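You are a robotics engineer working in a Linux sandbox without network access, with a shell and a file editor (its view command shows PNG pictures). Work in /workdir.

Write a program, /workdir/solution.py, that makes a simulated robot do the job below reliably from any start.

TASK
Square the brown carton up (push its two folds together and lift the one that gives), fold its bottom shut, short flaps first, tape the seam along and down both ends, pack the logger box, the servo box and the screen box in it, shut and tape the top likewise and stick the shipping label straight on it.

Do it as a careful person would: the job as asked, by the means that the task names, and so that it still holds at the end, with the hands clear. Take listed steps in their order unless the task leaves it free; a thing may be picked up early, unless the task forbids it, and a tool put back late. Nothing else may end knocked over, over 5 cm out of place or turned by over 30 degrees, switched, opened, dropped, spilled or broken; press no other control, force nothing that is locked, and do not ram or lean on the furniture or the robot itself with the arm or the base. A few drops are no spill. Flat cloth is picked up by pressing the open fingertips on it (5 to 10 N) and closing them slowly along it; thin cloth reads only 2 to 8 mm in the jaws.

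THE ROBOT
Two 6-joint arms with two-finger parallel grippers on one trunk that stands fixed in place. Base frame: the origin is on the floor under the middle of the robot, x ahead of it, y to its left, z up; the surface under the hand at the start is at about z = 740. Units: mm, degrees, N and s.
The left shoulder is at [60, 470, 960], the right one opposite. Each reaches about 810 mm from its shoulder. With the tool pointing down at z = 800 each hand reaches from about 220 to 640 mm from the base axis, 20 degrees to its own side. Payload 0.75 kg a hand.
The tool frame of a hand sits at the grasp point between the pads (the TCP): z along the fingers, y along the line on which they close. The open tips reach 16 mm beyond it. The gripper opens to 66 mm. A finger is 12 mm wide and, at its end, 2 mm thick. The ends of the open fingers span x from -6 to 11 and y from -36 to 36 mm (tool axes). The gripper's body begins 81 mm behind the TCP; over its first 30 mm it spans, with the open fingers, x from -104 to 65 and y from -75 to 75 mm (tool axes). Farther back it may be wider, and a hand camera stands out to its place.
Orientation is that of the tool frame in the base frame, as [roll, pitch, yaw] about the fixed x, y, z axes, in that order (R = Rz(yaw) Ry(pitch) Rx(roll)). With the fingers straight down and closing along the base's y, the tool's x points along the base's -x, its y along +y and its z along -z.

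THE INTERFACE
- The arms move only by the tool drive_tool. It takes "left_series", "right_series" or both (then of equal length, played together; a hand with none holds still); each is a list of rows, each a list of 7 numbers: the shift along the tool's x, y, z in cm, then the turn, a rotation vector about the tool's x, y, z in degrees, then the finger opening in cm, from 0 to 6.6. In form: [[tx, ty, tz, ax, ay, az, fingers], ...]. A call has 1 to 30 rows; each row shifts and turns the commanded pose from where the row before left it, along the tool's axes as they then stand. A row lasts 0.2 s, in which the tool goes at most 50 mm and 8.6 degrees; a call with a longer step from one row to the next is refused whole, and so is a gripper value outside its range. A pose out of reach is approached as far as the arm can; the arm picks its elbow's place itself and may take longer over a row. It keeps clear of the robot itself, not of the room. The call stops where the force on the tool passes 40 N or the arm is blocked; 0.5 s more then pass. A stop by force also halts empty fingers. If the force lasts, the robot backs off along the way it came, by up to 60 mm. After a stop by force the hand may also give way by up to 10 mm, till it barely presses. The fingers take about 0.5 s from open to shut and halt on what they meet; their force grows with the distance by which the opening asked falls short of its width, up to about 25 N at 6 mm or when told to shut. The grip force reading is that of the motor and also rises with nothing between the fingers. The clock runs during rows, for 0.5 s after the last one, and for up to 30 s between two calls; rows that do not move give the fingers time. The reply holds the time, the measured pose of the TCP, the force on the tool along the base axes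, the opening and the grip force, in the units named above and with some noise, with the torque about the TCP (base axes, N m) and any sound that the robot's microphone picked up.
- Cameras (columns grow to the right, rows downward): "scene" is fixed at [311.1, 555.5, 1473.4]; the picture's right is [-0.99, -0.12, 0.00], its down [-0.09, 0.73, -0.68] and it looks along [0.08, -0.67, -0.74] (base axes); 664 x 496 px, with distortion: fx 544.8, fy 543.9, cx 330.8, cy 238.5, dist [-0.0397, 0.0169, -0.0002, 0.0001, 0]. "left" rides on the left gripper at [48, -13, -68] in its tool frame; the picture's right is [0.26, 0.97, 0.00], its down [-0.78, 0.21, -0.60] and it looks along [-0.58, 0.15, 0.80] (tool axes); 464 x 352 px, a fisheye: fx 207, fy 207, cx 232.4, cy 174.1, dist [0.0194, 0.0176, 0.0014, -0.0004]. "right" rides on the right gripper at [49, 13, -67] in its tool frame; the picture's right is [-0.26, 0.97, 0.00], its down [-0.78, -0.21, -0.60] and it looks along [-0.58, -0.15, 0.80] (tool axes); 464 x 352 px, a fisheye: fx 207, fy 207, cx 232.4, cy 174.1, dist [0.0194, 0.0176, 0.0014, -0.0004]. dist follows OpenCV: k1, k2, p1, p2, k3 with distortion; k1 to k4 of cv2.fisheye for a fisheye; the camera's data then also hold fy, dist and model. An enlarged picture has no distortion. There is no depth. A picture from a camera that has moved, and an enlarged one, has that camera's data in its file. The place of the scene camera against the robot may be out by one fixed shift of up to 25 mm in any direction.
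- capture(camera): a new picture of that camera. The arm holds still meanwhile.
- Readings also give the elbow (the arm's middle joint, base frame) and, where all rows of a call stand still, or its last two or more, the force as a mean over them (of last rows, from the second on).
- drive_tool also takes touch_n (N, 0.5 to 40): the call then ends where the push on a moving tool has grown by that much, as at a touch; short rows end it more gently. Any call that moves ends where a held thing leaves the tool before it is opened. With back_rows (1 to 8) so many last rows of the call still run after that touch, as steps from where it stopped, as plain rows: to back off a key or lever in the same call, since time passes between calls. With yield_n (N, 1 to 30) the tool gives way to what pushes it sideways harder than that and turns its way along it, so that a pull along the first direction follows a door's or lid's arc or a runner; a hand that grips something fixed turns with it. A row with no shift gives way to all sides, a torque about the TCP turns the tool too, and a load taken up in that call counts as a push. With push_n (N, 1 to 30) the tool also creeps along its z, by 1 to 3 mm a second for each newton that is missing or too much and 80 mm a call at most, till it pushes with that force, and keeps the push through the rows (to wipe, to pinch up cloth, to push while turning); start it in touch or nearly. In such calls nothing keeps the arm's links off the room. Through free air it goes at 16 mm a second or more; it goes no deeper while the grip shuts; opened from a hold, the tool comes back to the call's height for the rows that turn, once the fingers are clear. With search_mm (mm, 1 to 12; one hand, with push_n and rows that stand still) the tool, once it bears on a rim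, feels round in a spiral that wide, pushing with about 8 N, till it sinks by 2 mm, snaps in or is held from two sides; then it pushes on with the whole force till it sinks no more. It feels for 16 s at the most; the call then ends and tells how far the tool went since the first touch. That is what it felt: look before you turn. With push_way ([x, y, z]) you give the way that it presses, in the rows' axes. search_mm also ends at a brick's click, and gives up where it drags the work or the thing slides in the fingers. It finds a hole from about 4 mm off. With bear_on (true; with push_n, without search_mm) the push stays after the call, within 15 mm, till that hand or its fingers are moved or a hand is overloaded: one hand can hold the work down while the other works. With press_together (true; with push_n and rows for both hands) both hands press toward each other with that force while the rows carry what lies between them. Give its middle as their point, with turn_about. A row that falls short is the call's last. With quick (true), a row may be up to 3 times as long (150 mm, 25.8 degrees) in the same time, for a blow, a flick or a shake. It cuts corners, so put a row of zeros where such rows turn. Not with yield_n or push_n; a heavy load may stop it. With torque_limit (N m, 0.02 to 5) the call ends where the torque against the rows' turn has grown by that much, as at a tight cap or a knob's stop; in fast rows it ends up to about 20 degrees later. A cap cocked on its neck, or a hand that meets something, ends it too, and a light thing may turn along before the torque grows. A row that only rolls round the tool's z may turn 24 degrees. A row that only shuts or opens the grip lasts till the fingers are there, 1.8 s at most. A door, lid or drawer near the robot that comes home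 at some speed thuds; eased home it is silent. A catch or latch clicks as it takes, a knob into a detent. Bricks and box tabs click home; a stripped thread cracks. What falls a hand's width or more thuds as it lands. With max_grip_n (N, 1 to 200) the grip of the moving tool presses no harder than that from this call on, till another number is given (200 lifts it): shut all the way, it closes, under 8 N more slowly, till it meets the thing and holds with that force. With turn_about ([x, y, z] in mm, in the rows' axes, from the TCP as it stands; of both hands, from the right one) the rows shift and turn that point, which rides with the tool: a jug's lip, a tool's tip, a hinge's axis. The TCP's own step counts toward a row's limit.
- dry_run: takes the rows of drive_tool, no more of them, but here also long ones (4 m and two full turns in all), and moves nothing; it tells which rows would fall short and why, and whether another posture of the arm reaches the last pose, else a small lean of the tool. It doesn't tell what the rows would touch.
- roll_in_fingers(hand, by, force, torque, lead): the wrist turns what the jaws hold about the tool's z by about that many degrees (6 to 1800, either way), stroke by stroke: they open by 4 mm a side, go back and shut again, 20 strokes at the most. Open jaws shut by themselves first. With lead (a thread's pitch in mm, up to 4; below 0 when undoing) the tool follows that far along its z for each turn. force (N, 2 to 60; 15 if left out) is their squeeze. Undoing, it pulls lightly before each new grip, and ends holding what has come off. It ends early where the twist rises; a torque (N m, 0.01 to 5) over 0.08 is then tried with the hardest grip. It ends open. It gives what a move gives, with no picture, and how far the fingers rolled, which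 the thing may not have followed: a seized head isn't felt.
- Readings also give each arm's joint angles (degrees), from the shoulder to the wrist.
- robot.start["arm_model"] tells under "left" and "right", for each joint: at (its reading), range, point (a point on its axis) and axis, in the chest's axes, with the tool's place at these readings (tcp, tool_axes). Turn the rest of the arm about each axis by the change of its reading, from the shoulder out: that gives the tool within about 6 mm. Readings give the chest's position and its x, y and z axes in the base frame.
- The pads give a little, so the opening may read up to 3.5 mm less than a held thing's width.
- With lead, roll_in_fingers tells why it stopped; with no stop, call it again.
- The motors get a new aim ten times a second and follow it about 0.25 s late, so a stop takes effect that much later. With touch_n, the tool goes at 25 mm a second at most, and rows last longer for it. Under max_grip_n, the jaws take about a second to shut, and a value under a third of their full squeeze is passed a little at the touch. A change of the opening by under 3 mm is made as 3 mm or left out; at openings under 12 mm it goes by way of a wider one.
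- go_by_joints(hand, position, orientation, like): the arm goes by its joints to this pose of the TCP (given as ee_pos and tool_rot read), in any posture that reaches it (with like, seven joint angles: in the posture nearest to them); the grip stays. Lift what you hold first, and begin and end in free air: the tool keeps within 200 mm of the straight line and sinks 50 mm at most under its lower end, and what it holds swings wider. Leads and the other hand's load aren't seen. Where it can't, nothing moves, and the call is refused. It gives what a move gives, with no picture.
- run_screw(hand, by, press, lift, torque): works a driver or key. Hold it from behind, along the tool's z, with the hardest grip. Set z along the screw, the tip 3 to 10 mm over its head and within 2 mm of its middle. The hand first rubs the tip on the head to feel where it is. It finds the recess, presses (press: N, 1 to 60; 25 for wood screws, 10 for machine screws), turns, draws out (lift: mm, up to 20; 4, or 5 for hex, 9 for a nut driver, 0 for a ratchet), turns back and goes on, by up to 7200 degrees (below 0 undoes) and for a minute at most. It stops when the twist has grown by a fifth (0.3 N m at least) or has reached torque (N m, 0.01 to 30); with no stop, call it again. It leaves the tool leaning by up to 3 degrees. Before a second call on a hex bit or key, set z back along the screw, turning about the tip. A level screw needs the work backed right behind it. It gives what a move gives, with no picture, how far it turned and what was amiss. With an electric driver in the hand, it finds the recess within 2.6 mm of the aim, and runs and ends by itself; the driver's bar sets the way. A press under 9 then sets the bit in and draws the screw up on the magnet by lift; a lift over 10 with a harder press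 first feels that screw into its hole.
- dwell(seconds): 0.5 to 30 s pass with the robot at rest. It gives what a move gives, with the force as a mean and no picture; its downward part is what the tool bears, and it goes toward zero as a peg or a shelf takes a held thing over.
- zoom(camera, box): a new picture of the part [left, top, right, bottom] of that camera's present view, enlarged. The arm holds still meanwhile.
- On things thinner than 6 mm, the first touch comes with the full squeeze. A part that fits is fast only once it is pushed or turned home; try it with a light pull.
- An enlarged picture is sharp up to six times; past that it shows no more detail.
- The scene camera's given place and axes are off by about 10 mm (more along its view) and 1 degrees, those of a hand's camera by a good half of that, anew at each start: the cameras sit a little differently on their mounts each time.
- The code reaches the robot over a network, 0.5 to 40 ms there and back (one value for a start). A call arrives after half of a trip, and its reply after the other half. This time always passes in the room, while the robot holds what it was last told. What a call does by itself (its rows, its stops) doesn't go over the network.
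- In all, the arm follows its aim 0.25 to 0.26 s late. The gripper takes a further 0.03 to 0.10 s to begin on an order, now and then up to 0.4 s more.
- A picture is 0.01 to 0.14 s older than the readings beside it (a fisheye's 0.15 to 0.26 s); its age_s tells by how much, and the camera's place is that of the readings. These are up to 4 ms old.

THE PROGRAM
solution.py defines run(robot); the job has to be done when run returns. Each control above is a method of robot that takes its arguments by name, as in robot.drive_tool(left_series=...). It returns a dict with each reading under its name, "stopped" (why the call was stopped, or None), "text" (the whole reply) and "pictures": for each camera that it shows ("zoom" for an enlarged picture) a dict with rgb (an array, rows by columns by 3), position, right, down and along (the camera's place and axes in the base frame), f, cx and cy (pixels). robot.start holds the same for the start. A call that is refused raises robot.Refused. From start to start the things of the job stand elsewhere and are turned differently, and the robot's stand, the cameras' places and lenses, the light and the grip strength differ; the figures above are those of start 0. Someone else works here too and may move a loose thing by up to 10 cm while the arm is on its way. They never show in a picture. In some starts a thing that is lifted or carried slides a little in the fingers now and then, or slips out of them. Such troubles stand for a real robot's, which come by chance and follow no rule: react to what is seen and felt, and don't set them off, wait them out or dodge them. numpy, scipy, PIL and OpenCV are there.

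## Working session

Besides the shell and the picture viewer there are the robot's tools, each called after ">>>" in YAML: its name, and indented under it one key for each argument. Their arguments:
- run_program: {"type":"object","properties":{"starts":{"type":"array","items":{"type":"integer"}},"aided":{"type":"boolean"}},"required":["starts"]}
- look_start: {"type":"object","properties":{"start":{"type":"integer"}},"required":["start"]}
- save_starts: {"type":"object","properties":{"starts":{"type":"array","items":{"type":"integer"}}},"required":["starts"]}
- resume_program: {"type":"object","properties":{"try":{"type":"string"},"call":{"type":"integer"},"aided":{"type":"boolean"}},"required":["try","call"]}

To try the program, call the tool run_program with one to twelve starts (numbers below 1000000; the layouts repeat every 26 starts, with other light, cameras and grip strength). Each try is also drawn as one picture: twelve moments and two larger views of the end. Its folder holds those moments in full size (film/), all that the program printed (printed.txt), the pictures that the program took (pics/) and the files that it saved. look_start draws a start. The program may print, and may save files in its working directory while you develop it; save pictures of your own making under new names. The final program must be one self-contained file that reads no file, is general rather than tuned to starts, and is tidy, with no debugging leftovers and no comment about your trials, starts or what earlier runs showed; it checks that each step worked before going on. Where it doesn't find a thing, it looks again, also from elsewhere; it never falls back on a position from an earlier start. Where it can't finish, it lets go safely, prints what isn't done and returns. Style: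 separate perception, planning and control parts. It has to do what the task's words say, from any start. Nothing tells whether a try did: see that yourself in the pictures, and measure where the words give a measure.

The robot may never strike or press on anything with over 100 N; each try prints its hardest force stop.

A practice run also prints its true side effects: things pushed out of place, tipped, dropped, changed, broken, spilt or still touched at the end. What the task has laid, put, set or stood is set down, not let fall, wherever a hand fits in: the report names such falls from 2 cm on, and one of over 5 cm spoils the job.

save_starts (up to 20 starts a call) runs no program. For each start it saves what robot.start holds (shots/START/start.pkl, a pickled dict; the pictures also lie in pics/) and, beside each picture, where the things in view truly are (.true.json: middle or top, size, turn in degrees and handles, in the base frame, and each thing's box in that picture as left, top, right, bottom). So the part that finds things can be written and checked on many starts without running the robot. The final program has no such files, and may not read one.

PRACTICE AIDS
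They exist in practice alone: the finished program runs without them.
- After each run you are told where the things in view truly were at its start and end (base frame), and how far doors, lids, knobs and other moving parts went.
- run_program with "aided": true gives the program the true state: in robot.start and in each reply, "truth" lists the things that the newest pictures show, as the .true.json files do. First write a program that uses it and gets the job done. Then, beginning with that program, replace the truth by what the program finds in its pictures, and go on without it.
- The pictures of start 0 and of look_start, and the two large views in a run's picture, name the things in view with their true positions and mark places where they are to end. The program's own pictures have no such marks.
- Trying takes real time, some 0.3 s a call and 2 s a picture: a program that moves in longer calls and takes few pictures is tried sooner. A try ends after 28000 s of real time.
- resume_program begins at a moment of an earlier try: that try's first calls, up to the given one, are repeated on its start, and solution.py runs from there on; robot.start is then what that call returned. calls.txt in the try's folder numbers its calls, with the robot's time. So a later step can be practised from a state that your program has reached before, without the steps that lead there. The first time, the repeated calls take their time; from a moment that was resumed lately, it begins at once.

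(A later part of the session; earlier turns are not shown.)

```bash
cd /workdir; ls; ls dev runs | head -120; wc -l dev/*.py
```

```text
dev
mont.py
pics
runs
shots
solution.py
start0
tmp
dev:
__pycache__
base.py
bot.py
c1.py
c2.py
c3.py
core.py
dbg.py
ex.py
fit.py
hand.py
hist.py
id.py
id2.py
id3.py
job.py
ortho.py
ov.py
plan.py
shapes.py

runs:
003_start1
004_start0
005_start0
006_start0
007_start0
007_start15
007_start2
008_start0
009_start0
010_start0
011_start0
012_start0
013_start0
013_start15
014_start0
015_start0
015_start20
015_start7
016_start0
017_start0
018_start0
019_start0
020_start0
021_start0
022_start0
023_start0
024_start0
025_start0
026_start0
027_start0
028_start0
029_start0
030_start0
031_start0
032_start0
033_start0
034_start0
035_start0
036_start0
037_start0
038_start0
039_start0
040_start0
041_start0
042_start0
043_start0
044_start0
045_start0
046_start0
047_start0
048_start0
049_start0
050_start0
051_start0
052_start0
053_start0
054_start0
055_start0
056_start0
057_start0
058_start0
059_start0
060_start0
061_start0
062_start0
063_start0
064_start0
065_start0
066_start0
067_start0
068_start0
069_start0
070_start0
071_start0
072_start0
073_start0
074_start0
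075_start0
076_start0
077_start0
078_start0
079_start0
  156 dev/base.py
   59 dev/bot.py
   12 dev/c1.py
   31 dev/c2.py
   15 dev/c3.py
  355 dev/core.py
   66 dev/dbg.py
   72 dev/ex.py
   82 dev/fit.py
   37 dev/hand.py
    8 dev/hist.py
   17 dev/id.py
   11 dev/id2.py
   11 dev/id3.py
  231 dev/job.py
   17 dev/ortho.py
   25 dev/ov.py
   70 dev/plan.py
   24 dev/shapes.py
 1299 total
```

```bash
cd /workdir; cat dev/core.py
```

```text
"""geometry, kinematics, low-level control"""
import numpy as np
from scipy.spatial.transform import Rotation

SIDES = ('left', 'right')
X, Y, Z = np.eye(3)
TABLE = 740.0


def vec(*a):
    return np.array(a, float)


def unit(v):
    return np.asarray(v, float) / np.linalg.norm(v)


def norm(v):
    return float(np.linalg.norm(v))


def sind(a):
    return np.sin(np.radians(a))


def cosd(a):
    return np.cos(np.radians(a))


def atand(y, x):
    return np.degrees(np.arctan2(y, x))


def wrap(a, period=360):
    return (a + period / 2) % period - period / 2


def cross(a, b):
    return np.array([a[1] * b[2] - a[2] * b[1], a[2] * b[0] - a[0] * b[2], a[0] * b[1] - a[1] * b[0]])


def turn(v):
    """Rotation matrix of a rotation vector in degrees."""
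    a = norm(v)
    if a < 1e-9:
        return np.eye(3)
    x, y, z = v / a
    k = np.array([[0, -z, y], [z, 0, -x], [-y, x, 0]])
    return np.eye(3) + sind(a) * k + (1 - cosd(a)) * k @ k


def rotvec(R):
    return Rotation.from_matrix(R).as_rotvec(degrees=True)


def axes(z, x=None, y=None):
    """Right-handed axes with this z, and x or y as near to the given one as can be."""
    z = unit(z)
    y = unit(cross(z, x)) if y is None else unit(y - z * (y @ z))
    return np.c_[cross(y, z), y, z]


class Pose:
    def __init__(self, p=(0, 0, 0), R=np.eye(3)):
        self.p, self.R = np.array(p, float), R

    def __matmul__(self, other):
        return Pose(self.at(other.p), self.R @ other.R)

    def __add__(self, shift):
        return Pose(self.p + shift, self.R)

    def __sub__(self, shift):
        return Pose(self.p - shift, self.R)

    def inv(self):
        return Pose(-self.p @ self.R, self.R.T)

    def at(self, *point):
        return np.array(point if len(point) == 3 else point[0], float) @ self.R.T + self.p

    def local(self, point):
        return (point - self.p) @ self.R

    def nudged(self, d):
        return Pose(self.p + d[:3], turn(d[3:]) @ self.R)

    def minus(self, other):
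        return np.r_[self.p - other.p, rotvec(self.R @ other.R.T)]

    def turned(self, v, about):
        R = turn(v)
        return Pose(about + R @ (self.p - about), R @ self.R)

    def toward(self, other, share):
        return self.nudged(other.minus(self) * share)


UPPER, FORE, HAND = np.hypot(300, 60), 300.0, 199.7
LIMITS = np.array([[-175, -104, 2, -175, -105, -175], [175, 70, 178, 175, 126, 175]], float)
TOOL_AXES = np.array([[0, 0, 1], [0, 1, 0], [-1, 0, 0.]])
SIGN = {'left': 1, 'right': -1}


def shoulder(side):
    return vec(60, 470 * SIGN[side], 960)


def chain(side, q):
    """Tool pose, and a point and the direction of each joint's axis."""
    s, S = SIGN[side], shoulder(side)
    upper = turn(-s * q[0] * Z) @ turn(q[1] * Y)
    elbow = S + upper @ vec(60, 0, 300)
    fore = upper @ turn((q[2] - 90) * Y)
    wrist = elbow + fore[:, 0] * FORE
    hand = fore @ turn(-s * q[3] * X) @ turn(q[4] * Y)
    tool = Pose(wrist + hand[:, 0] * HAND, hand @ turn(-s * q[5] * X) @ TOOL_AXES)
    return (tool, np.array([S, S, elbow, wrist, wrist, wrist]),
            np.array([-s * Z, upper[:, 1], upper[:, 1], -s * fore[:, 0], hand[:, 1], -s * hand[:, 0]]))


def fk(side, q):
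    return chain(side, q)[0]


def ik(side, pose, near=None, margin=0, by_bend=False):
    """Joint angles for a pose (the wrist's posture nearest to near), or None."""
    s = SIGN[side]
    w = pose.p - pose.R[:, 2] * HAND - shoulder(side)
    d = norm(w)
    if not 60 < d < UPPER + FORE - 1:
        return None
    azimuth, rise = atand(w[1], w[0]), atand(w[2], np.hypot(w[0], w[1]))
    upper = rise + np.degrees(np.arccos((UPPER ** 2 + d * d - FORE ** 2) / (2 * UPPER * d)))
    fore = rise - np.degrees(np.arccos((FORE ** 2 + d * d - UPPER ** 2) / (2 * FORE * d)))
    q2 = atand(300, 60) - upper
    T = (turn(azimuth * Z) @ turn(-fore * Y)).T @ pose.R
    z, found = T[:, 2], []
    for flip in (1, -1):
        bend = flip * np.degrees(np.arccos(np.clip(z[0], -1, 1)))
        roll = atand(flip * z[1], -flip * z[2])
        rest = (turn(roll * X) @ turn(bend * Y)).T @ T
        found.append(vec(-s * azimuth, q2, 90 - fore - q2, -s * roll, bend, -s * atand(rest[2, 1], rest[1, 1])))
    q = found[0] if near is None else min(found, key=lambda q: np.abs(wrap(q - near))[[4] if by_bend else [3, 4, 5]].sum())
    if margin is None or (np.all(q > LIMITS[0] + margin) and np.all(q < LIMITS[1] - margin)):
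        return q
    return None


def weight_torques(side, q, load=(0, Z)):
    tool, points, dirs = chain(side, q)
    S, elbow, wrist = points[1:4]
    parts = [(.8, (S + elbow) / 2, 1), (.8, elbow + (wrist - elbow) * .61, 2), (.85, tool.at(0, 0, -107), 5),
             (load[0], tool.at(load[1]), 5)]
    tau = np.zeros(6)
    for mass, centre, last in parts:
        arm = (centre - points) / 1000
        tau[:last + 1] += (9.81 * mass * (dirs[:, 1] * arm[:, 0] - dirs[:, 0] * arm[:, 1]))[:last + 1]
    return tau


def posture(side, poses, now=None):
    """(room to the joints' ends in degrees, first joint angles) of the wrist posture that suits a path best."""
    found = []
    for near in (vec(0, 0, 0, 0, 90, 0), vec(0, 0, 0, 0, -90, 0)) if now is None else (now,):
        room, path = 60, []
        for pose in poses:
            q = ik(side, pose, path[-1] if path else near, None, by_bend=not path and now is None)
            if q is None:
                room = -360
                break
            step = np.abs(q - path[-1]).max() if path else 0
            room = min(room, *(q - LIMITS[0]), *(LIMITS[1] - q), 2 * (q[2] - 20), 90 - step)
            path.append(q)
        found.append((room - .02 * np.abs([q[3:] for q in path] or 0).mean(), path[0] if path else None))
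    return max(found, key=lambda f: f[0])


SAG, GIVE = vec(0, .137, .125, .68, .32, .3), vec(.73, .17, .15, .62, .31, 3)
DRAG, DRAG_LOAD = vec(.13, .2, .5, .2, .3, .2), vec(0, .09, 0, 0, 0, 0)


class Failed(Exception):
    pass


class Arm:
    """What is known of one arm. Poses are true ones: the readings corrected by the joints' offsets."""

    def __init__(self, side, reading):
        self.side = side
        self.offset = np.zeros(6)
        self.fix = np.zeros(6)
        self.lead = np.zeros(6)
        self.load = (0, Z)
        self.push = (np.zeros(3), 16 * Z)
        self.grip = 66.0
        self.read(reading)
        self.goal = self.pose
        self.aim = self.q
        self.sent = self.reading

    def read(self, r):
        s = self.side
        self.reading = Pose(r[s + '_ee_pos'], Rotation.from_euler('xyz', r[s + '_tool_rot'], degrees=True).as_matrix())
        joints = np.delete(np.array(r[s + '_joint angles'], float), 2)
        q = ik(s, self.reading, joints, None)
        self.q = joints if q is None or np.abs(q - joints).max() > 3 else q
        self.force = np.array(r[s + '_contact_force'], float)
        self.moment = np.array(r[s + '_moment'], float)
        self.gap, self.squeeze = r[s + '_finger_gap'], r[s + '_grasp_force']

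    @property
    def pose(self):
        return fk(self.side, self.q + self.offset)

    @property
    def error(self):
        return self.pose.minus(self.goal)

    def settle(self):
        """After a stop the robot's command is where the arm stands."""
        self.goal, self.aim, self.lead, self.sent = self.pose, self.q, np.zeros(6), self.reading

    def command(self, goal, near, lead, posture=False):
        """Joint target, friction lead and the pose to command so that the tool truly comes to goal."""
        q = ik(self.side, goal.nudged(self.fix), near, None)
        if q is None or np.any(np.abs(q - near) > 100) or np.any((q - self.offset - LIMITS[0]) * (LIMITS[1] - q + self.offset) < 0):
            raise Failed(f'the {self.side} hand cannot reach {goal.p.round()}')
        q = q - self.offset
        tau = weight_torques(self.side, q, self.load)
        drag = DRAG + DRAG_LOAD * np.abs(tau)
        lead = np.zeros(6) if lead is None else np.clip(lead + 8 * (q - near), -drag, drag)
        tool, points, dirs = chain(self.side, q)
        force, point = self.push
        press = np.cross(dirs, tool.at(point) - points) @ force / 1000
        return q, lead, fk(self.side, q - SAG * tau + GIVE * press + lead)


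class Control:
    def __init__(self, robot):
        self.robot = robot
        self.arms = {s: Arm(s, robot.start) for s in SIDES}
        self.reply = robot.start

    def __getitem__(self, side):
        return self.arms[side]

    def call(self, name, **args):
        reply = getattr(self.robot, name)(**args)
        if 'left_ee_pos' in reply:
            self.reply = reply
            for arm in self.arms.values():
                arm.read(reply)
        return reply

    def done(self):
        pass

    def jump(self, side, goal, near=None):
        """Go by the joints, through free air."""
        arm = self[side]
        arm.fix = np.zeros(6)
        q = ik(side, goal, near)
        if q is None:
            raise Failed(f'the {side} hand cannot reach {goal.p.round()}')
        q, _, sent = arm.command(goal, q, None)
        reply = self.call('go_by_joints', hand=side, position=sent.p.tolist(), like=np.insert(q, 2, 0).tolist(),
                          orientation=Rotation.from_matrix(sent.R).as_euler('xyz', degrees=True).tolist())
        arm.goal, arm.aim, arm.sent, arm.lead = goal, q, sent, np.zeros(6)
        for s in SIDES:
            if reply['stopped'] and (s == side or f'({s} hand)' in reply['stopped']):
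                self[s].settle()
        self.done()
        return not reply['stopped']

    def move(self, paths, speed=150, spin=30, grip={}, push={}, wait=0, relax=True, **options):
        """Move the hands together through their lists of poses; False if the robot stopped on the way."""
        paths = {s: p if isinstance(p, list) else [p] for s, p in paths.items()}
        count = max(map(len, paths.values()))
        goals = {s: [(self[s].goal, self[s].push[0])] for s in paths}
        for i in range(count):
            ends = {s: p[min(i, len(p) - 1)] or goals[s][-1][0] for s, p in paths.items()}
            steps = [ends[s].minus(goals[s][-1][0]) for s in paths]
            n = int(np.ceil(max(max(norm(d[:3]) / speed, norm(d[3:]) / spin, .01) for d in steps) * 5 - 1e-6))
            for s in paths:
                (pose, before), after = goals[s][-1], np.broadcast_to(push.get(s, self[s].push)[0], (count, 3))[i]
                goals[s] += [(pose.toward(ends[s], k / n), before + (after - before) * k / n) for k in range(1, n + 1)]
        plan = {}
        for s in paths:
            arm = self[s]
            arm.grip = grip.get(s, arm.grip)
            plan[s] = [(arm.goal, arm.aim, arm.lead, arm.sent)]
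            for goal, force in goals[s][1:] + goals[s][-1:] * (wait + relax):
                arm.push = (force, push.get(s, arm.push)[1])
                plan[s].append((goal, *arm.command(goal, *plan[s][-1][1:3])))
            if relax:
                plan[s].append((goal, *arm.command(goal, plan[s][-1][1], None)))
        return self.play(plan, options)

    def play(self, plan, options, tries=3):
        """Send each hand's list of (goal, joints, lead, command), which begins with its present state."""
        lists = list(plan.values())
        for i in reversed(range(1, len(lists[0]))):
            steps = [rows[i][3].minus(rows[i - 1][3]) for rows in lists]
            n = int(max(max(norm(d[:3]) / 45, norm(d[3:]) / 8) for d in steps)) + 1
            for rows in lists:
                rows[i:i] = [(*rows[i][:3], rows[i - 1][3].toward(rows[i][3], k / n)) for k in range(1, n)]
        for first in range(0, len(lists[0]) - 1, 30):
            part = {s: rows[first:first + 31] for s, rows in plan.items()}
            series = {s + '_series': [[*(a[3].local(b[3].p) / 10).tolist(), *rotvec(a[3].R.T @ b[3].R).tolist(), self[s].grip / 10]
                                      for a, b in zip(rows, rows[1:])] for s, rows in part.items()}
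            reply = self.call('drive_tool', **series, **options)
            short = [s for s in part if f'{s} hand out of reach' in reply['text']]
            stopped = reply['stopped'] or (short and 'out of reach')
            reached = len(part[s := next(iter(part))]) - 1
            if stopped:
                reached = min(range(reached + 1), key=lambda k: sum(norm(rows[k][3].minus(self[s].reading)) for s, rows in part.items()))
            for s, rows in part.items():
                arm = self[s]
                arm.goal, arm.aim, arm.lead, arm.sent = rows[reached]
                if reply['stopped'] and (f'({s} hand)' in stopped or len(part) == 1):
                    arm.settle()
                elif s in short:
                    arm.goal, arm.aim, arm.sent = arm.pose, arm.q, arm.sent.nudged(arm.error)
            self.done()
            if stopped and 'left the tool' in stopped and tries:
                rest = {s: [(self[s].goal, self[s].aim, self[s].lead, self[s].sent)] + rows[first + reached:] for s, rows in plan.items()}
                return self.play(rest, options, tries - 1)
            if stopped:
                return False
        return True

    def trim(self, *sides, tol=1.2, free=(), tries=3):
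        """Correct what is left between the hands and their goals, but for the free directions."""
        for _ in range(tries):
            off = []
            for s in sides:
                e = self[s].error
                for d in free:
                    e[:3] -= d * (e[:3] @ d)
                if norm(e[:3]) > tol or norm(e[3:]) > max(1, tol / 2):
                    self[s].fix = np.clip(self[s].fix - .8 * np.clip(e, -10, 10), -25, 25)
                    off.append(s)
            if not off or not self.move({s: None for s in off}):
                break

    def follow(self, paths, gain=.7, most=30, **options):
        """Go through the poses one by one against a load, making up for what the arms give way."""
        for poses in zip(*paths.values()):
            if not self.move(dict(zip(paths, poses)), relax=False, **options):
                return False
            for s in paths:
                self[s].fix[:3] = np.clip(self[s].fix[:3] - gain * self[s].error[:3], -most, most)
        return True
```

```bash
cd /workdir; cat dev/job.py; cat dev/plan.py
```

```text
from ex import *
from plan import *
import time
HALF_LENGTH, HALF_WIDTH, FLAP = 111.75, 76.75, 75.0
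NO_PUSH = (np.zeros(3), 16 * Z)
DESK = lambda z: Pose((325, 0, z))
BENCH = lambda z: Pose((335, -155, z), turn(-52 * Z)) if z > 870 else Pose((322, -130, z), turn(-43 * Z))


def finger(point, R, y=0, back=0):
    """Tool pose with these axes that puts the point of a finger, y from the middle and back from its end, at point."""
    return Pose(point - R @ vec(0, y, 16 - back), R)


def flap_point(side, angle, r=FLAP, a=0, off=0):
    """Point on the outer face of the near (-1) or far (1) long flap, r from its crease and a along the seam."""
    return vec(side * (HALF_WIDTH - r * sind(angle) + (1.75 + off) * cosd(angle)), a, r * cosd(angle) + (1.75 + off) * sind(angle))


def across(slope):
    """Axes of the left hand when it points over the near long wall, sloping down."""
    return axes(X * cosd(slope) - Z * sind(slope), x=Y)


def iron(point, back, slope=23):
    """The open left hand with the outer face of its lower finger lying level on point."""
    return finger(point, across(slope), -35 - .4 * back, back)


def pinch(side, a, b, z, lean, roll, gap):
    """A hand at its end of the opening: the inner finger on the short flap, the outer one beyond the near flap."""
    out, up = SIGN[side] * Y, Z * cosd(roll) + X * sind(roll)
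    R = axes(-up * cosd(lean) - out * sind(lean), x=-out)
    return finger(vec(-b, SIGN[side] * a, z) - (gap / 2 + 2) * cross(Y, up), R)


PINCH = [(135, 56, 56, 32, 38, 66), (116, 56, 55, 30, 38, 66), (106, 57, 54, 28, 38, 66), (95, 58, 49, 26, 38, 66),
         (85, 60, 44, 24, 38, 66), (77, 61, 35, 22, 38, 66), (70, 62, 27, 20, 38, 66), (66, 62, 18, 20, 38, 66),
         (63, 62, 8, 20, 38, 66), (60, 63, -3, 20, 38, 66), (58, 67, -4, 20, 40, 60), (57, 71, -4, 20, 41, 50),
         (56, 73, -4, 20, 42, 40), (55, 73, -4, 20, 43, 29), (54, 73, -4, 20, 44, 19), (52, 73, -4, 20, 46, 9)]


class Job(Ex):
    end = 'bottom'

    def st(c, tag='', hs=SIDES):
        e = c.mem.get('end', 'bottom')
        print(f'[{c.n}]', tag, f"sh {c.now(f'left {e} flap'):.0f}/{c.now(f'right {e} flap'):.0f}", c.nw(e), *[f'{h[0]}:F{f0(c[h].force)} e{f0(c[h].error[:3])} x{f0(c[h].fix[:3])}' for h in hs])

    def opening(c):
        return c.top(-1 if c.mem.get('end', 'bottom') == 'bottom' else 1)

    def blocks(c):
        out = list(ROOM)
        for n, t in c.truth.items():
            if n in ('label feeder', 'red tape gun') or n.endswith(' box'):
                if not (n == 'red tape gun' and c.mem.get('held')): out.append((Pose(t['centre'], turn(Z * t.get('yaw', 0))), vec(*t['size']) / 2))
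        T = c.mem.get('T')
        if T is not None: out.append((T - Z * 60, vec(85, 118, 135)))
        out.append((Pose((0, c.mem.setdefault('wall', c.T('red tape gun')['centre'][1] - 160) - 300, 1000)), vec(1500, 300, 1000)))
        return out

    def travel(c, side, end):
        other = SIDES[side == 'left']; t = time.time()
        q = c[side].q + c[side].offset
        R = route(side, q, end, c.blocks(), balls(other, c[other].q + c[other].offset), c.mem.get('held', ()) if side == 'right' else ())
        n = 0
        for via in R:
            for q in hops(side, q, via):
                n += 1
                if not c.jump(side, fk(side, q), q): raise Failed('blocked')
        print('   travel', side, len(R), n, 'hops', end)

    def enter(c, side, path, grip=None):
        """Go to the first pose of path by the joints, in the posture that suits the whole path."""
        if grip is not None and grip != c[side].grip:
            c.move({side: None}, grip={side: grip}, relax=False)
        room, q = posture(side, path)
        print('   room', round(room), end='')
        if room < 0: raise Failed(f'the {side} hand cannot reach {path[-1].p.round()}')
        c.travel(side, q)

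    def ease(c, *sides):
        for s in sides:
            c[s].fix, c[s].push = np.zeros(6), NO_PUSH

    def fold_short_flaps(c, T):
        for s in SIDES:
            c.enter(s, [T @ pinch(s, 160, 56, 110, 32, 38, 66)] + [T @ pinch(s, *p) for p in PINCH], 66)
        c.move({s: [T @ pinch(s, 160, 56, 70, 32, 38, 66), T @ pinch(s, *PINCH[0])] for s in SIDES})
        c.trim(*SIDES)
        c.cap('scene')
        for k, p in enumerate(PINCH[1:]):
            if not c.follow({s: [T @ pinch(s, *p)] for s in SIDES}, speed=60, grip={s: p[5] for s in SIDES}):
                raise Failed('the short flaps jam')
            if k % 2 == 0: c.st(p[:3])

    def leave_pinch(c, side, T):
        c.ease(side)
        g, out = c[side].goal, SIGN[side] * T.R[:, 1]
        z = g.R[:, 2]
        g = g + g.R[:, 1] * np.sign(g.R[2, 1]) * 7 - z * 4
        c.move({side: g}, grip={side: 32}, speed=25, wait=1)
        c.move({side: g - z * 28}, speed=60)
        g = g - z * 36
        c.move({side: [g + out * 50, g + out * 120 + Z * 15, g + out * 140 + Z * 100]}, speed=100)

    def fold_near_flap(c, T):
        press = lambda angle, lift=0: T @ iron(flap_point(-1, angle, a=25) + Z * lift, 20)
        c.leave_pinch('left', T)
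        c.enter('left', [press(39, 80) + T.R[:, 1] * 130, press(39, 30), press(39), press(90)], 66)
        c.move(dict(left=[press(39, 30), press(39, 10)]))
        c.trim('left')
        c.move(dict(left=press(41)), push=dict(left=(-7 * Z, vec(0, -43, 0))), speed=30, relax=False); c.st('held')
        c.leave_pinch('right', T)
        for angle in range(50, 91, 10):
            c.follow(dict(left=[press(angle)]), speed=60); c.st(angle, ['left'])
        c.call('dwell', seconds=15)
        c.ease('left')
        c.move(dict(left=[press(70), press(55), press(45, 10), press(45, 60)]), speed=50)
        c.move(dict(left=press(45, 100) + T.R[:, 1] * 130))

    def carry(c, T, end, lift=10):
        """Move the open carton by its far flap."""
        def way(grasp):
            return [T @ grasp + Z * 70, T @ grasp] + [T.toward(end, k / 4) @ grasp + Z * lift for k in range(5)] + [end @ grasp]
        grasps = [finger(vec(HALF_WIDTH, 0, 42), axes(Y * sind(lean) - Z * cosd(lean), y=s * X)) for s in (1, -1) for lean in (0, 15, 30)]
        grasp = max(grasps, key=lambda g: min(25, posture('right', way(g))[0]) - g.R[2, 2])
        path, R = way(grasp), c['right']
        c.enter('right', path, 36)
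        c.move(dict(right=path[1] + Z * 45)); c.trim('right')
        c.move(dict(right=path[1]), speed=80); c.trim('right')
        c.move(dict(right=None), grip=dict(right=1), wait=5); print('   pinched', R.gap, R.squeeze)
        R.load = (.09, grasp.local(vec(0, 0, -45)))
        c.move(dict(right=path[2:-1]), speed=80); c.trim('right', free=[Z])
        R.load = (0, Z)
        c.move(dict(right=path[-1]), speed=40)
        c.move(dict(right=None), grip=dict(right=30), wait=3)
        c.move(dict(right=path[-1] + Z * 80), speed=100)

    def shut_long_flaps(c, T):
        pin = lambda angle, off=0: T @ finger(flap_point(-1, angle, 55, -40, off), across(40 + .0 * angle), -2)
        upright = axes(-Z, x=-Y)
        hook = lambda angle, off=0: T @ finger(flap_point(1, angle, 59, 70, off), upright, 18 * upright[0, 1])
        hold = lambda x, lift=0: T @ iron(vec(x, -40, 2 + lift), 0, 24.7)
        c.enter('left', [pin(45, 20) + Z * 100, pin(45), pin(90), hold(38)], 0)
        c.enter('right', [hook(0, 10) + Z * 100, hook(0), hook(45), hook(90)], 36)
        c.move(dict(left=pin(45, 14), right=hook(0, 10) + Z * 30))
        c.trim(*SIDES); c.cap('scene')
        for angle in range(45, 91, 15):
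            c.follow(dict(left=[pin(angle)]), speed=40); c.st(angle, ['left'])
        c.move(dict(left=None), push=dict(left=(-8 * Z, 16 * Z)), wait=1, relax=False); c.st('pinned')
        c.move(dict(right=hook(0, 10)), speed=60)
        for angle in range(0, 91, 10):
            c.follow(dict(right=[hook(angle)]), speed=50); c.st(angle, ['right'])
        c.move(dict(right=None), push=dict(right=(-8 * Z, 16 * Z)), wait=1, relax=False); c.st('both')
        c.ease('left')
        c.move(dict(left=pin(90, 30)), speed=60)
        c.move(dict(left=[hold(-30, 25), hold(38, 20)]), grip=dict(left=66), speed=100)
        c.trim('left')
        c.move(dict(left=hold(38)), push=dict(left=(-10 * Z, vec(0, -43, 0))), speed=30, relax=False); c.st('hold'); c.pic()
        c.ease('right')
        c.move(dict(right=[c['right'].goal + Z * 40, c['right'].goal + Z * 130 + T.R @ vec(90, 0, 0)]), speed=80); c.st('left only')

    def take_gun(c):
        R = c['right']; t = c.T('red tape gun'); G = c.mem['G'] = Pose(t['centre'], turn(Z * t['yaw']))
        grasp = G @ Pose((-42, -17, -4), axes(-Z, y=Y))
        c.move(dict(right=None), grip=dict(right=44), relax=False)
        c.travel('right', ik('right', grasp + Z * 110, vec(0, 0, 0, 0, 90, 0)))
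        c.move(dict(right=grasp + Z * 45)); c.trim('right')
        c.move(dict(right=grasp), speed=50); c.trim('right')
        c.move(dict(right=None), grip=dict(right=0), wait=4)
        R.load = (.33, I.at(25, -5, 0)); c.mem['grasp'] = grasp
        c.move(dict(right=grasp + Z * 150), speed=50); c.cap('scene'); c.gun()

    def roll(c, T, steps, speed=70):
        """Roll through (along, height, pitch, facing, force) in one go."""
        poses = [c.gp(a, z, pitch) for a, z, pitch, _, _ in steps]
        pushes = [-T.R @ vec(0, cosd(facing), sind(facing)) * force for *_, facing, force in steps]
        if not c.move(dict(right=poses), push=dict(right=(pushes, I.at(ROLLER))), speed=speed, relax=False): raise Failed('gun stopped')
        c['right'].fix[:3] -= .6 * T.R[:, 0] * c.roller()[0]
        print(f'[{c.n}]', f0(steps[-1]), f1(c.roller()), f0(c['right'].force), f0(c['right'].error[3:]))

    def tape(c, T):
        L, R = c['left'], c['right']
        hold = lambda x, a, lift=0: T @ iron(vec(x, a, 2 + lift), 0, 24.7)
        look = lambda: (c.cap('scene'), print('      ', c.inhand()[1], c.nw(c.mem.get('end', 'bottom'))))
        P = [R.goal + Z * 110, c.gp(60, 140, 20, 110), c.gp(140, 70, 40, 50), c.gp(145, 20, 72), c.gp(140, -55, 81)]
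        c.move(dict(right=P), speed=120); c.trim('right'); look()
        c.roll(T, [(131, -55, 81, 0, 0), (125, -55, 81, 0, 12), (125, -54, 81, 0, 12), (125, -6, 81, 0, 12), (123, 6, 81, 30, 11), (116, 12, 80, 60, 11),
                   (105, 13.3, 79, 90, 11), (45, 13.3, 78, 90, 11)], 50); look()
        c.ease('left'); L.goal = L.pose
        c.move(dict(left=L.goal + Z * 25), speed=50); c.move(dict(left=hold(-70, -40, 30)), speed=100)
        c.move(dict(left=hold(-70, 70, 30)))
        c.roll(T, [(-75, 13.3, 78, 90, 11)])
        c.move(dict(left=hold(25, 70, 20)), speed=120); c.trim('left')
        c.move(dict(left=hold(25, 70)), push=dict(left=(-12 * Z, vec(0, -43, 0))), speed=30, relax=False); look()
        c.roll(T, [(-95, 13.3, 66, 90, 10)])
        level, a = c.roller()[2], -99
        while c.roller()[2] > level - 4.5 and a > -140:
            a -= 4; c.roll(T, [(a, 13.3, 66, 90, 10)])
        look()
        _, a, z = c.roller()
        c.roll(T, [(a - 2, z - 2, 50, 125, 8), (a - 6, z - 9, 40, 155, 8), (a - 7, z - 18, 37, 180, 11), (a - 7, -60, 37, 180, 11)], 50); look()
        for pitch in (46, 51, 56):
            c.roll(T, [(a - 7, -60, pitch, 180, 8)])
            if 'snap' in c.reply['text']: break
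        look()
        c.ease('right')
        c.move(dict(right=[c.gp(-165, -60, 45), c.gp(-165, 50, 45)]), speed=100)
        c.ease('left'); L.goal = L.pose
        c.move(dict(left=[L.goal + Z * 30, L.goal + Z * 110 + T.R @ vec(-120, 120, 0)]), speed=100)

    def return_gun(c):
        R = c['right']; down = c.mem['G'] @ I.inv()
        P = [down + Z * 170, down + Z * 25]; print(posture('right', P, R.q))
        c.move(dict(right=P), speed=130); c.trim('right'); c.cap('scene'); c.gun()
        c.move(dict(right=down - Z * 1), speed=30); R.load = (0, Z); c.move(dict(right=None))
        c.move(dict(right=None), grip=dict(right=44), wait=3)
        c.move(dict(right=[down - down.R[:, 2] * 60, down - down.R[:, 2] * 60 + Z * 120]), speed=100); c.cap('scene'); c.gun()

    def peek(c, T, views=((0, -170, 170, 0, -70, -20), (0, 20, 230, 0, 0, 0))):
        for v in views:
            eye, at = T.at(v[:3]), T.at(v[3:]); best = []
            for h in ('left',):
                cz = unit(vec(-.58, .15 * SIGN[h], .8)); M = Pose((48, -13 * SIGN[h], -68), axes(cz, x=vec(.26 * SIGN[h], .97, 0)))
                for r in range(0, 360, 20):
                    P = Pose(eye, axes(at - eye, x=X + .3 * Y) @ turn(Z * r)) @ M.inv(); best.append((*posture(h, [P]), h))
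            m, q, h = max(best, key=lambda b: b[0])
            if m < 0: print('no view', v); continue
            c.travel(h, q); cam = c.cap(h); c.zoomat(cam, h, at, 130)
from core import *

HAND_BALLS = np.array([(0, 30, 0, 18), (0, -30, 0, 18), (0, 0, 0, 18), (0, 32, -45, 32), (0, -32, -45, 32), (0, 55, -90, 28), (0, -55, -90, 28),
                       (0, 0, -90, 35), (-88, 0, -122, 40), (-45, 0, -125, 30), (45, 0, -88, 32), (0, 0, -150, 42), (0, 0, -200, 45)], float)


def balls(side, q, held=()):
    """Balls (x, y, z, radius) that cover the hand, what it holds and the arm."""
    tool, points, _ = chain(side, q)
    S, elbow, wrist = points[1:4]
    hand = np.vstack([HAND_BALLS, *held])
    arm = [(*(wrist + (elbow - wrist) * t), 42) for t in (.2, .4, .6, .8, 1)] + [(*(elbow + (S - elbow) * t), 48) for t in (.2, .4)]
    return np.vstack([np.c_[tool.at(hand[:, :3]), hand[:, 3]], arm])


def depth(points, block):
    """Distance of points from a block (pose, half size); below zero inside it."""
    d = np.abs(block[0].local(points)) - block[1]
    return np.linalg.norm(np.maximum(d, 0), axis=1) + np.minimum(d.max(1), 0)


def clearance(mine, blocks, other=None):
    gaps = [(depth(mine[:, :3], b) - mine[:, 3]).min() for b in blocks]
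    if other is not None:
        gaps.append((np.linalg.norm(mine[:, None, :3] - other[:, :3], axis=2) - mine[:, 3:] - other[:, 3]).min())
    return min(gaps)


def route(side, start, end, blocks, other, held=(), margin=30):
    """Joint angles to pass through from start to end, clear of the blocks and of the other arm's balls."""
    room = lambda q: clearance(balls(side, q, held), blocks, other)
    weights = vec(3, 2.5, 2, 1, 1, .6)
    far = lambda a, b: norm((a - b) * weights)
    tight = [(q, room(q) - 2) for q in (start, end)]

    def free(a, b):
        shares = np.linspace(0, 1, int(far(a, b) / 12) + 3)[1:-1]
        for t in sorted(shares, key=lambda t: abs(t - .5) % .25):
            q = a + (b - a) * t
            if room(q) < min(margin, *(least + far(q, at) / 3 for at, least in tight)):
                return False
        return True

    if free(start, end):
        return [end]
    rng, found = np.random.default_rng(0), []
    for n in range(1500):
        shares = np.sort(rng.uniform(-.1, 1.1, 1 + (n > 300)))
        vias = [np.clip(start + (end - start) * t + rng.normal(size=6) * min(45, 15 + n / 10), LIMITS[0] + 8, LIMITS[1] - 8) for t in shares]
        path = [start, *vias, end]
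        length = sum(far(a, b) for a, b in zip(path, path[1:]))
        if all(length < f[0] for f in found) and all(room(q) > margin for q in vias) and all(free(a, b) for a, b in zip(path, path[1:])):
            found.append((length, path[1:]))
        if found and n > 120:
            return found[-1][1]
    raise Failed(f'there is no free way for the {side} arm')


def hops(side, start, end):
    """A straight way of the joints, split till the tool keeps near a straight line in each part."""
    a, b = fk(side, start).p, fk(side, end).p
    between = [(fk(side, start + (end - start) * t).p, a + (b - a) * t) for t in (.25, .5, .75)]
    if all(norm(p - line) < 110 and p[2] > min(a[2], b[2]) - 25 for p, line in between) and np.abs(end - start).max() < 150:
        return [end]
    middle = (start + end) / 2
    return hops(side, start, middle) + hops(side, middle, end)


ROOM = [(Pose((500, 0, TABLE - 100)), vec(1000, 1500, 100)), (Pose((-140, 0, 733)), vec(300, 700, 100)),
        (Pose((1040, 0, 900)), vec(300, 1500, 250))]
```

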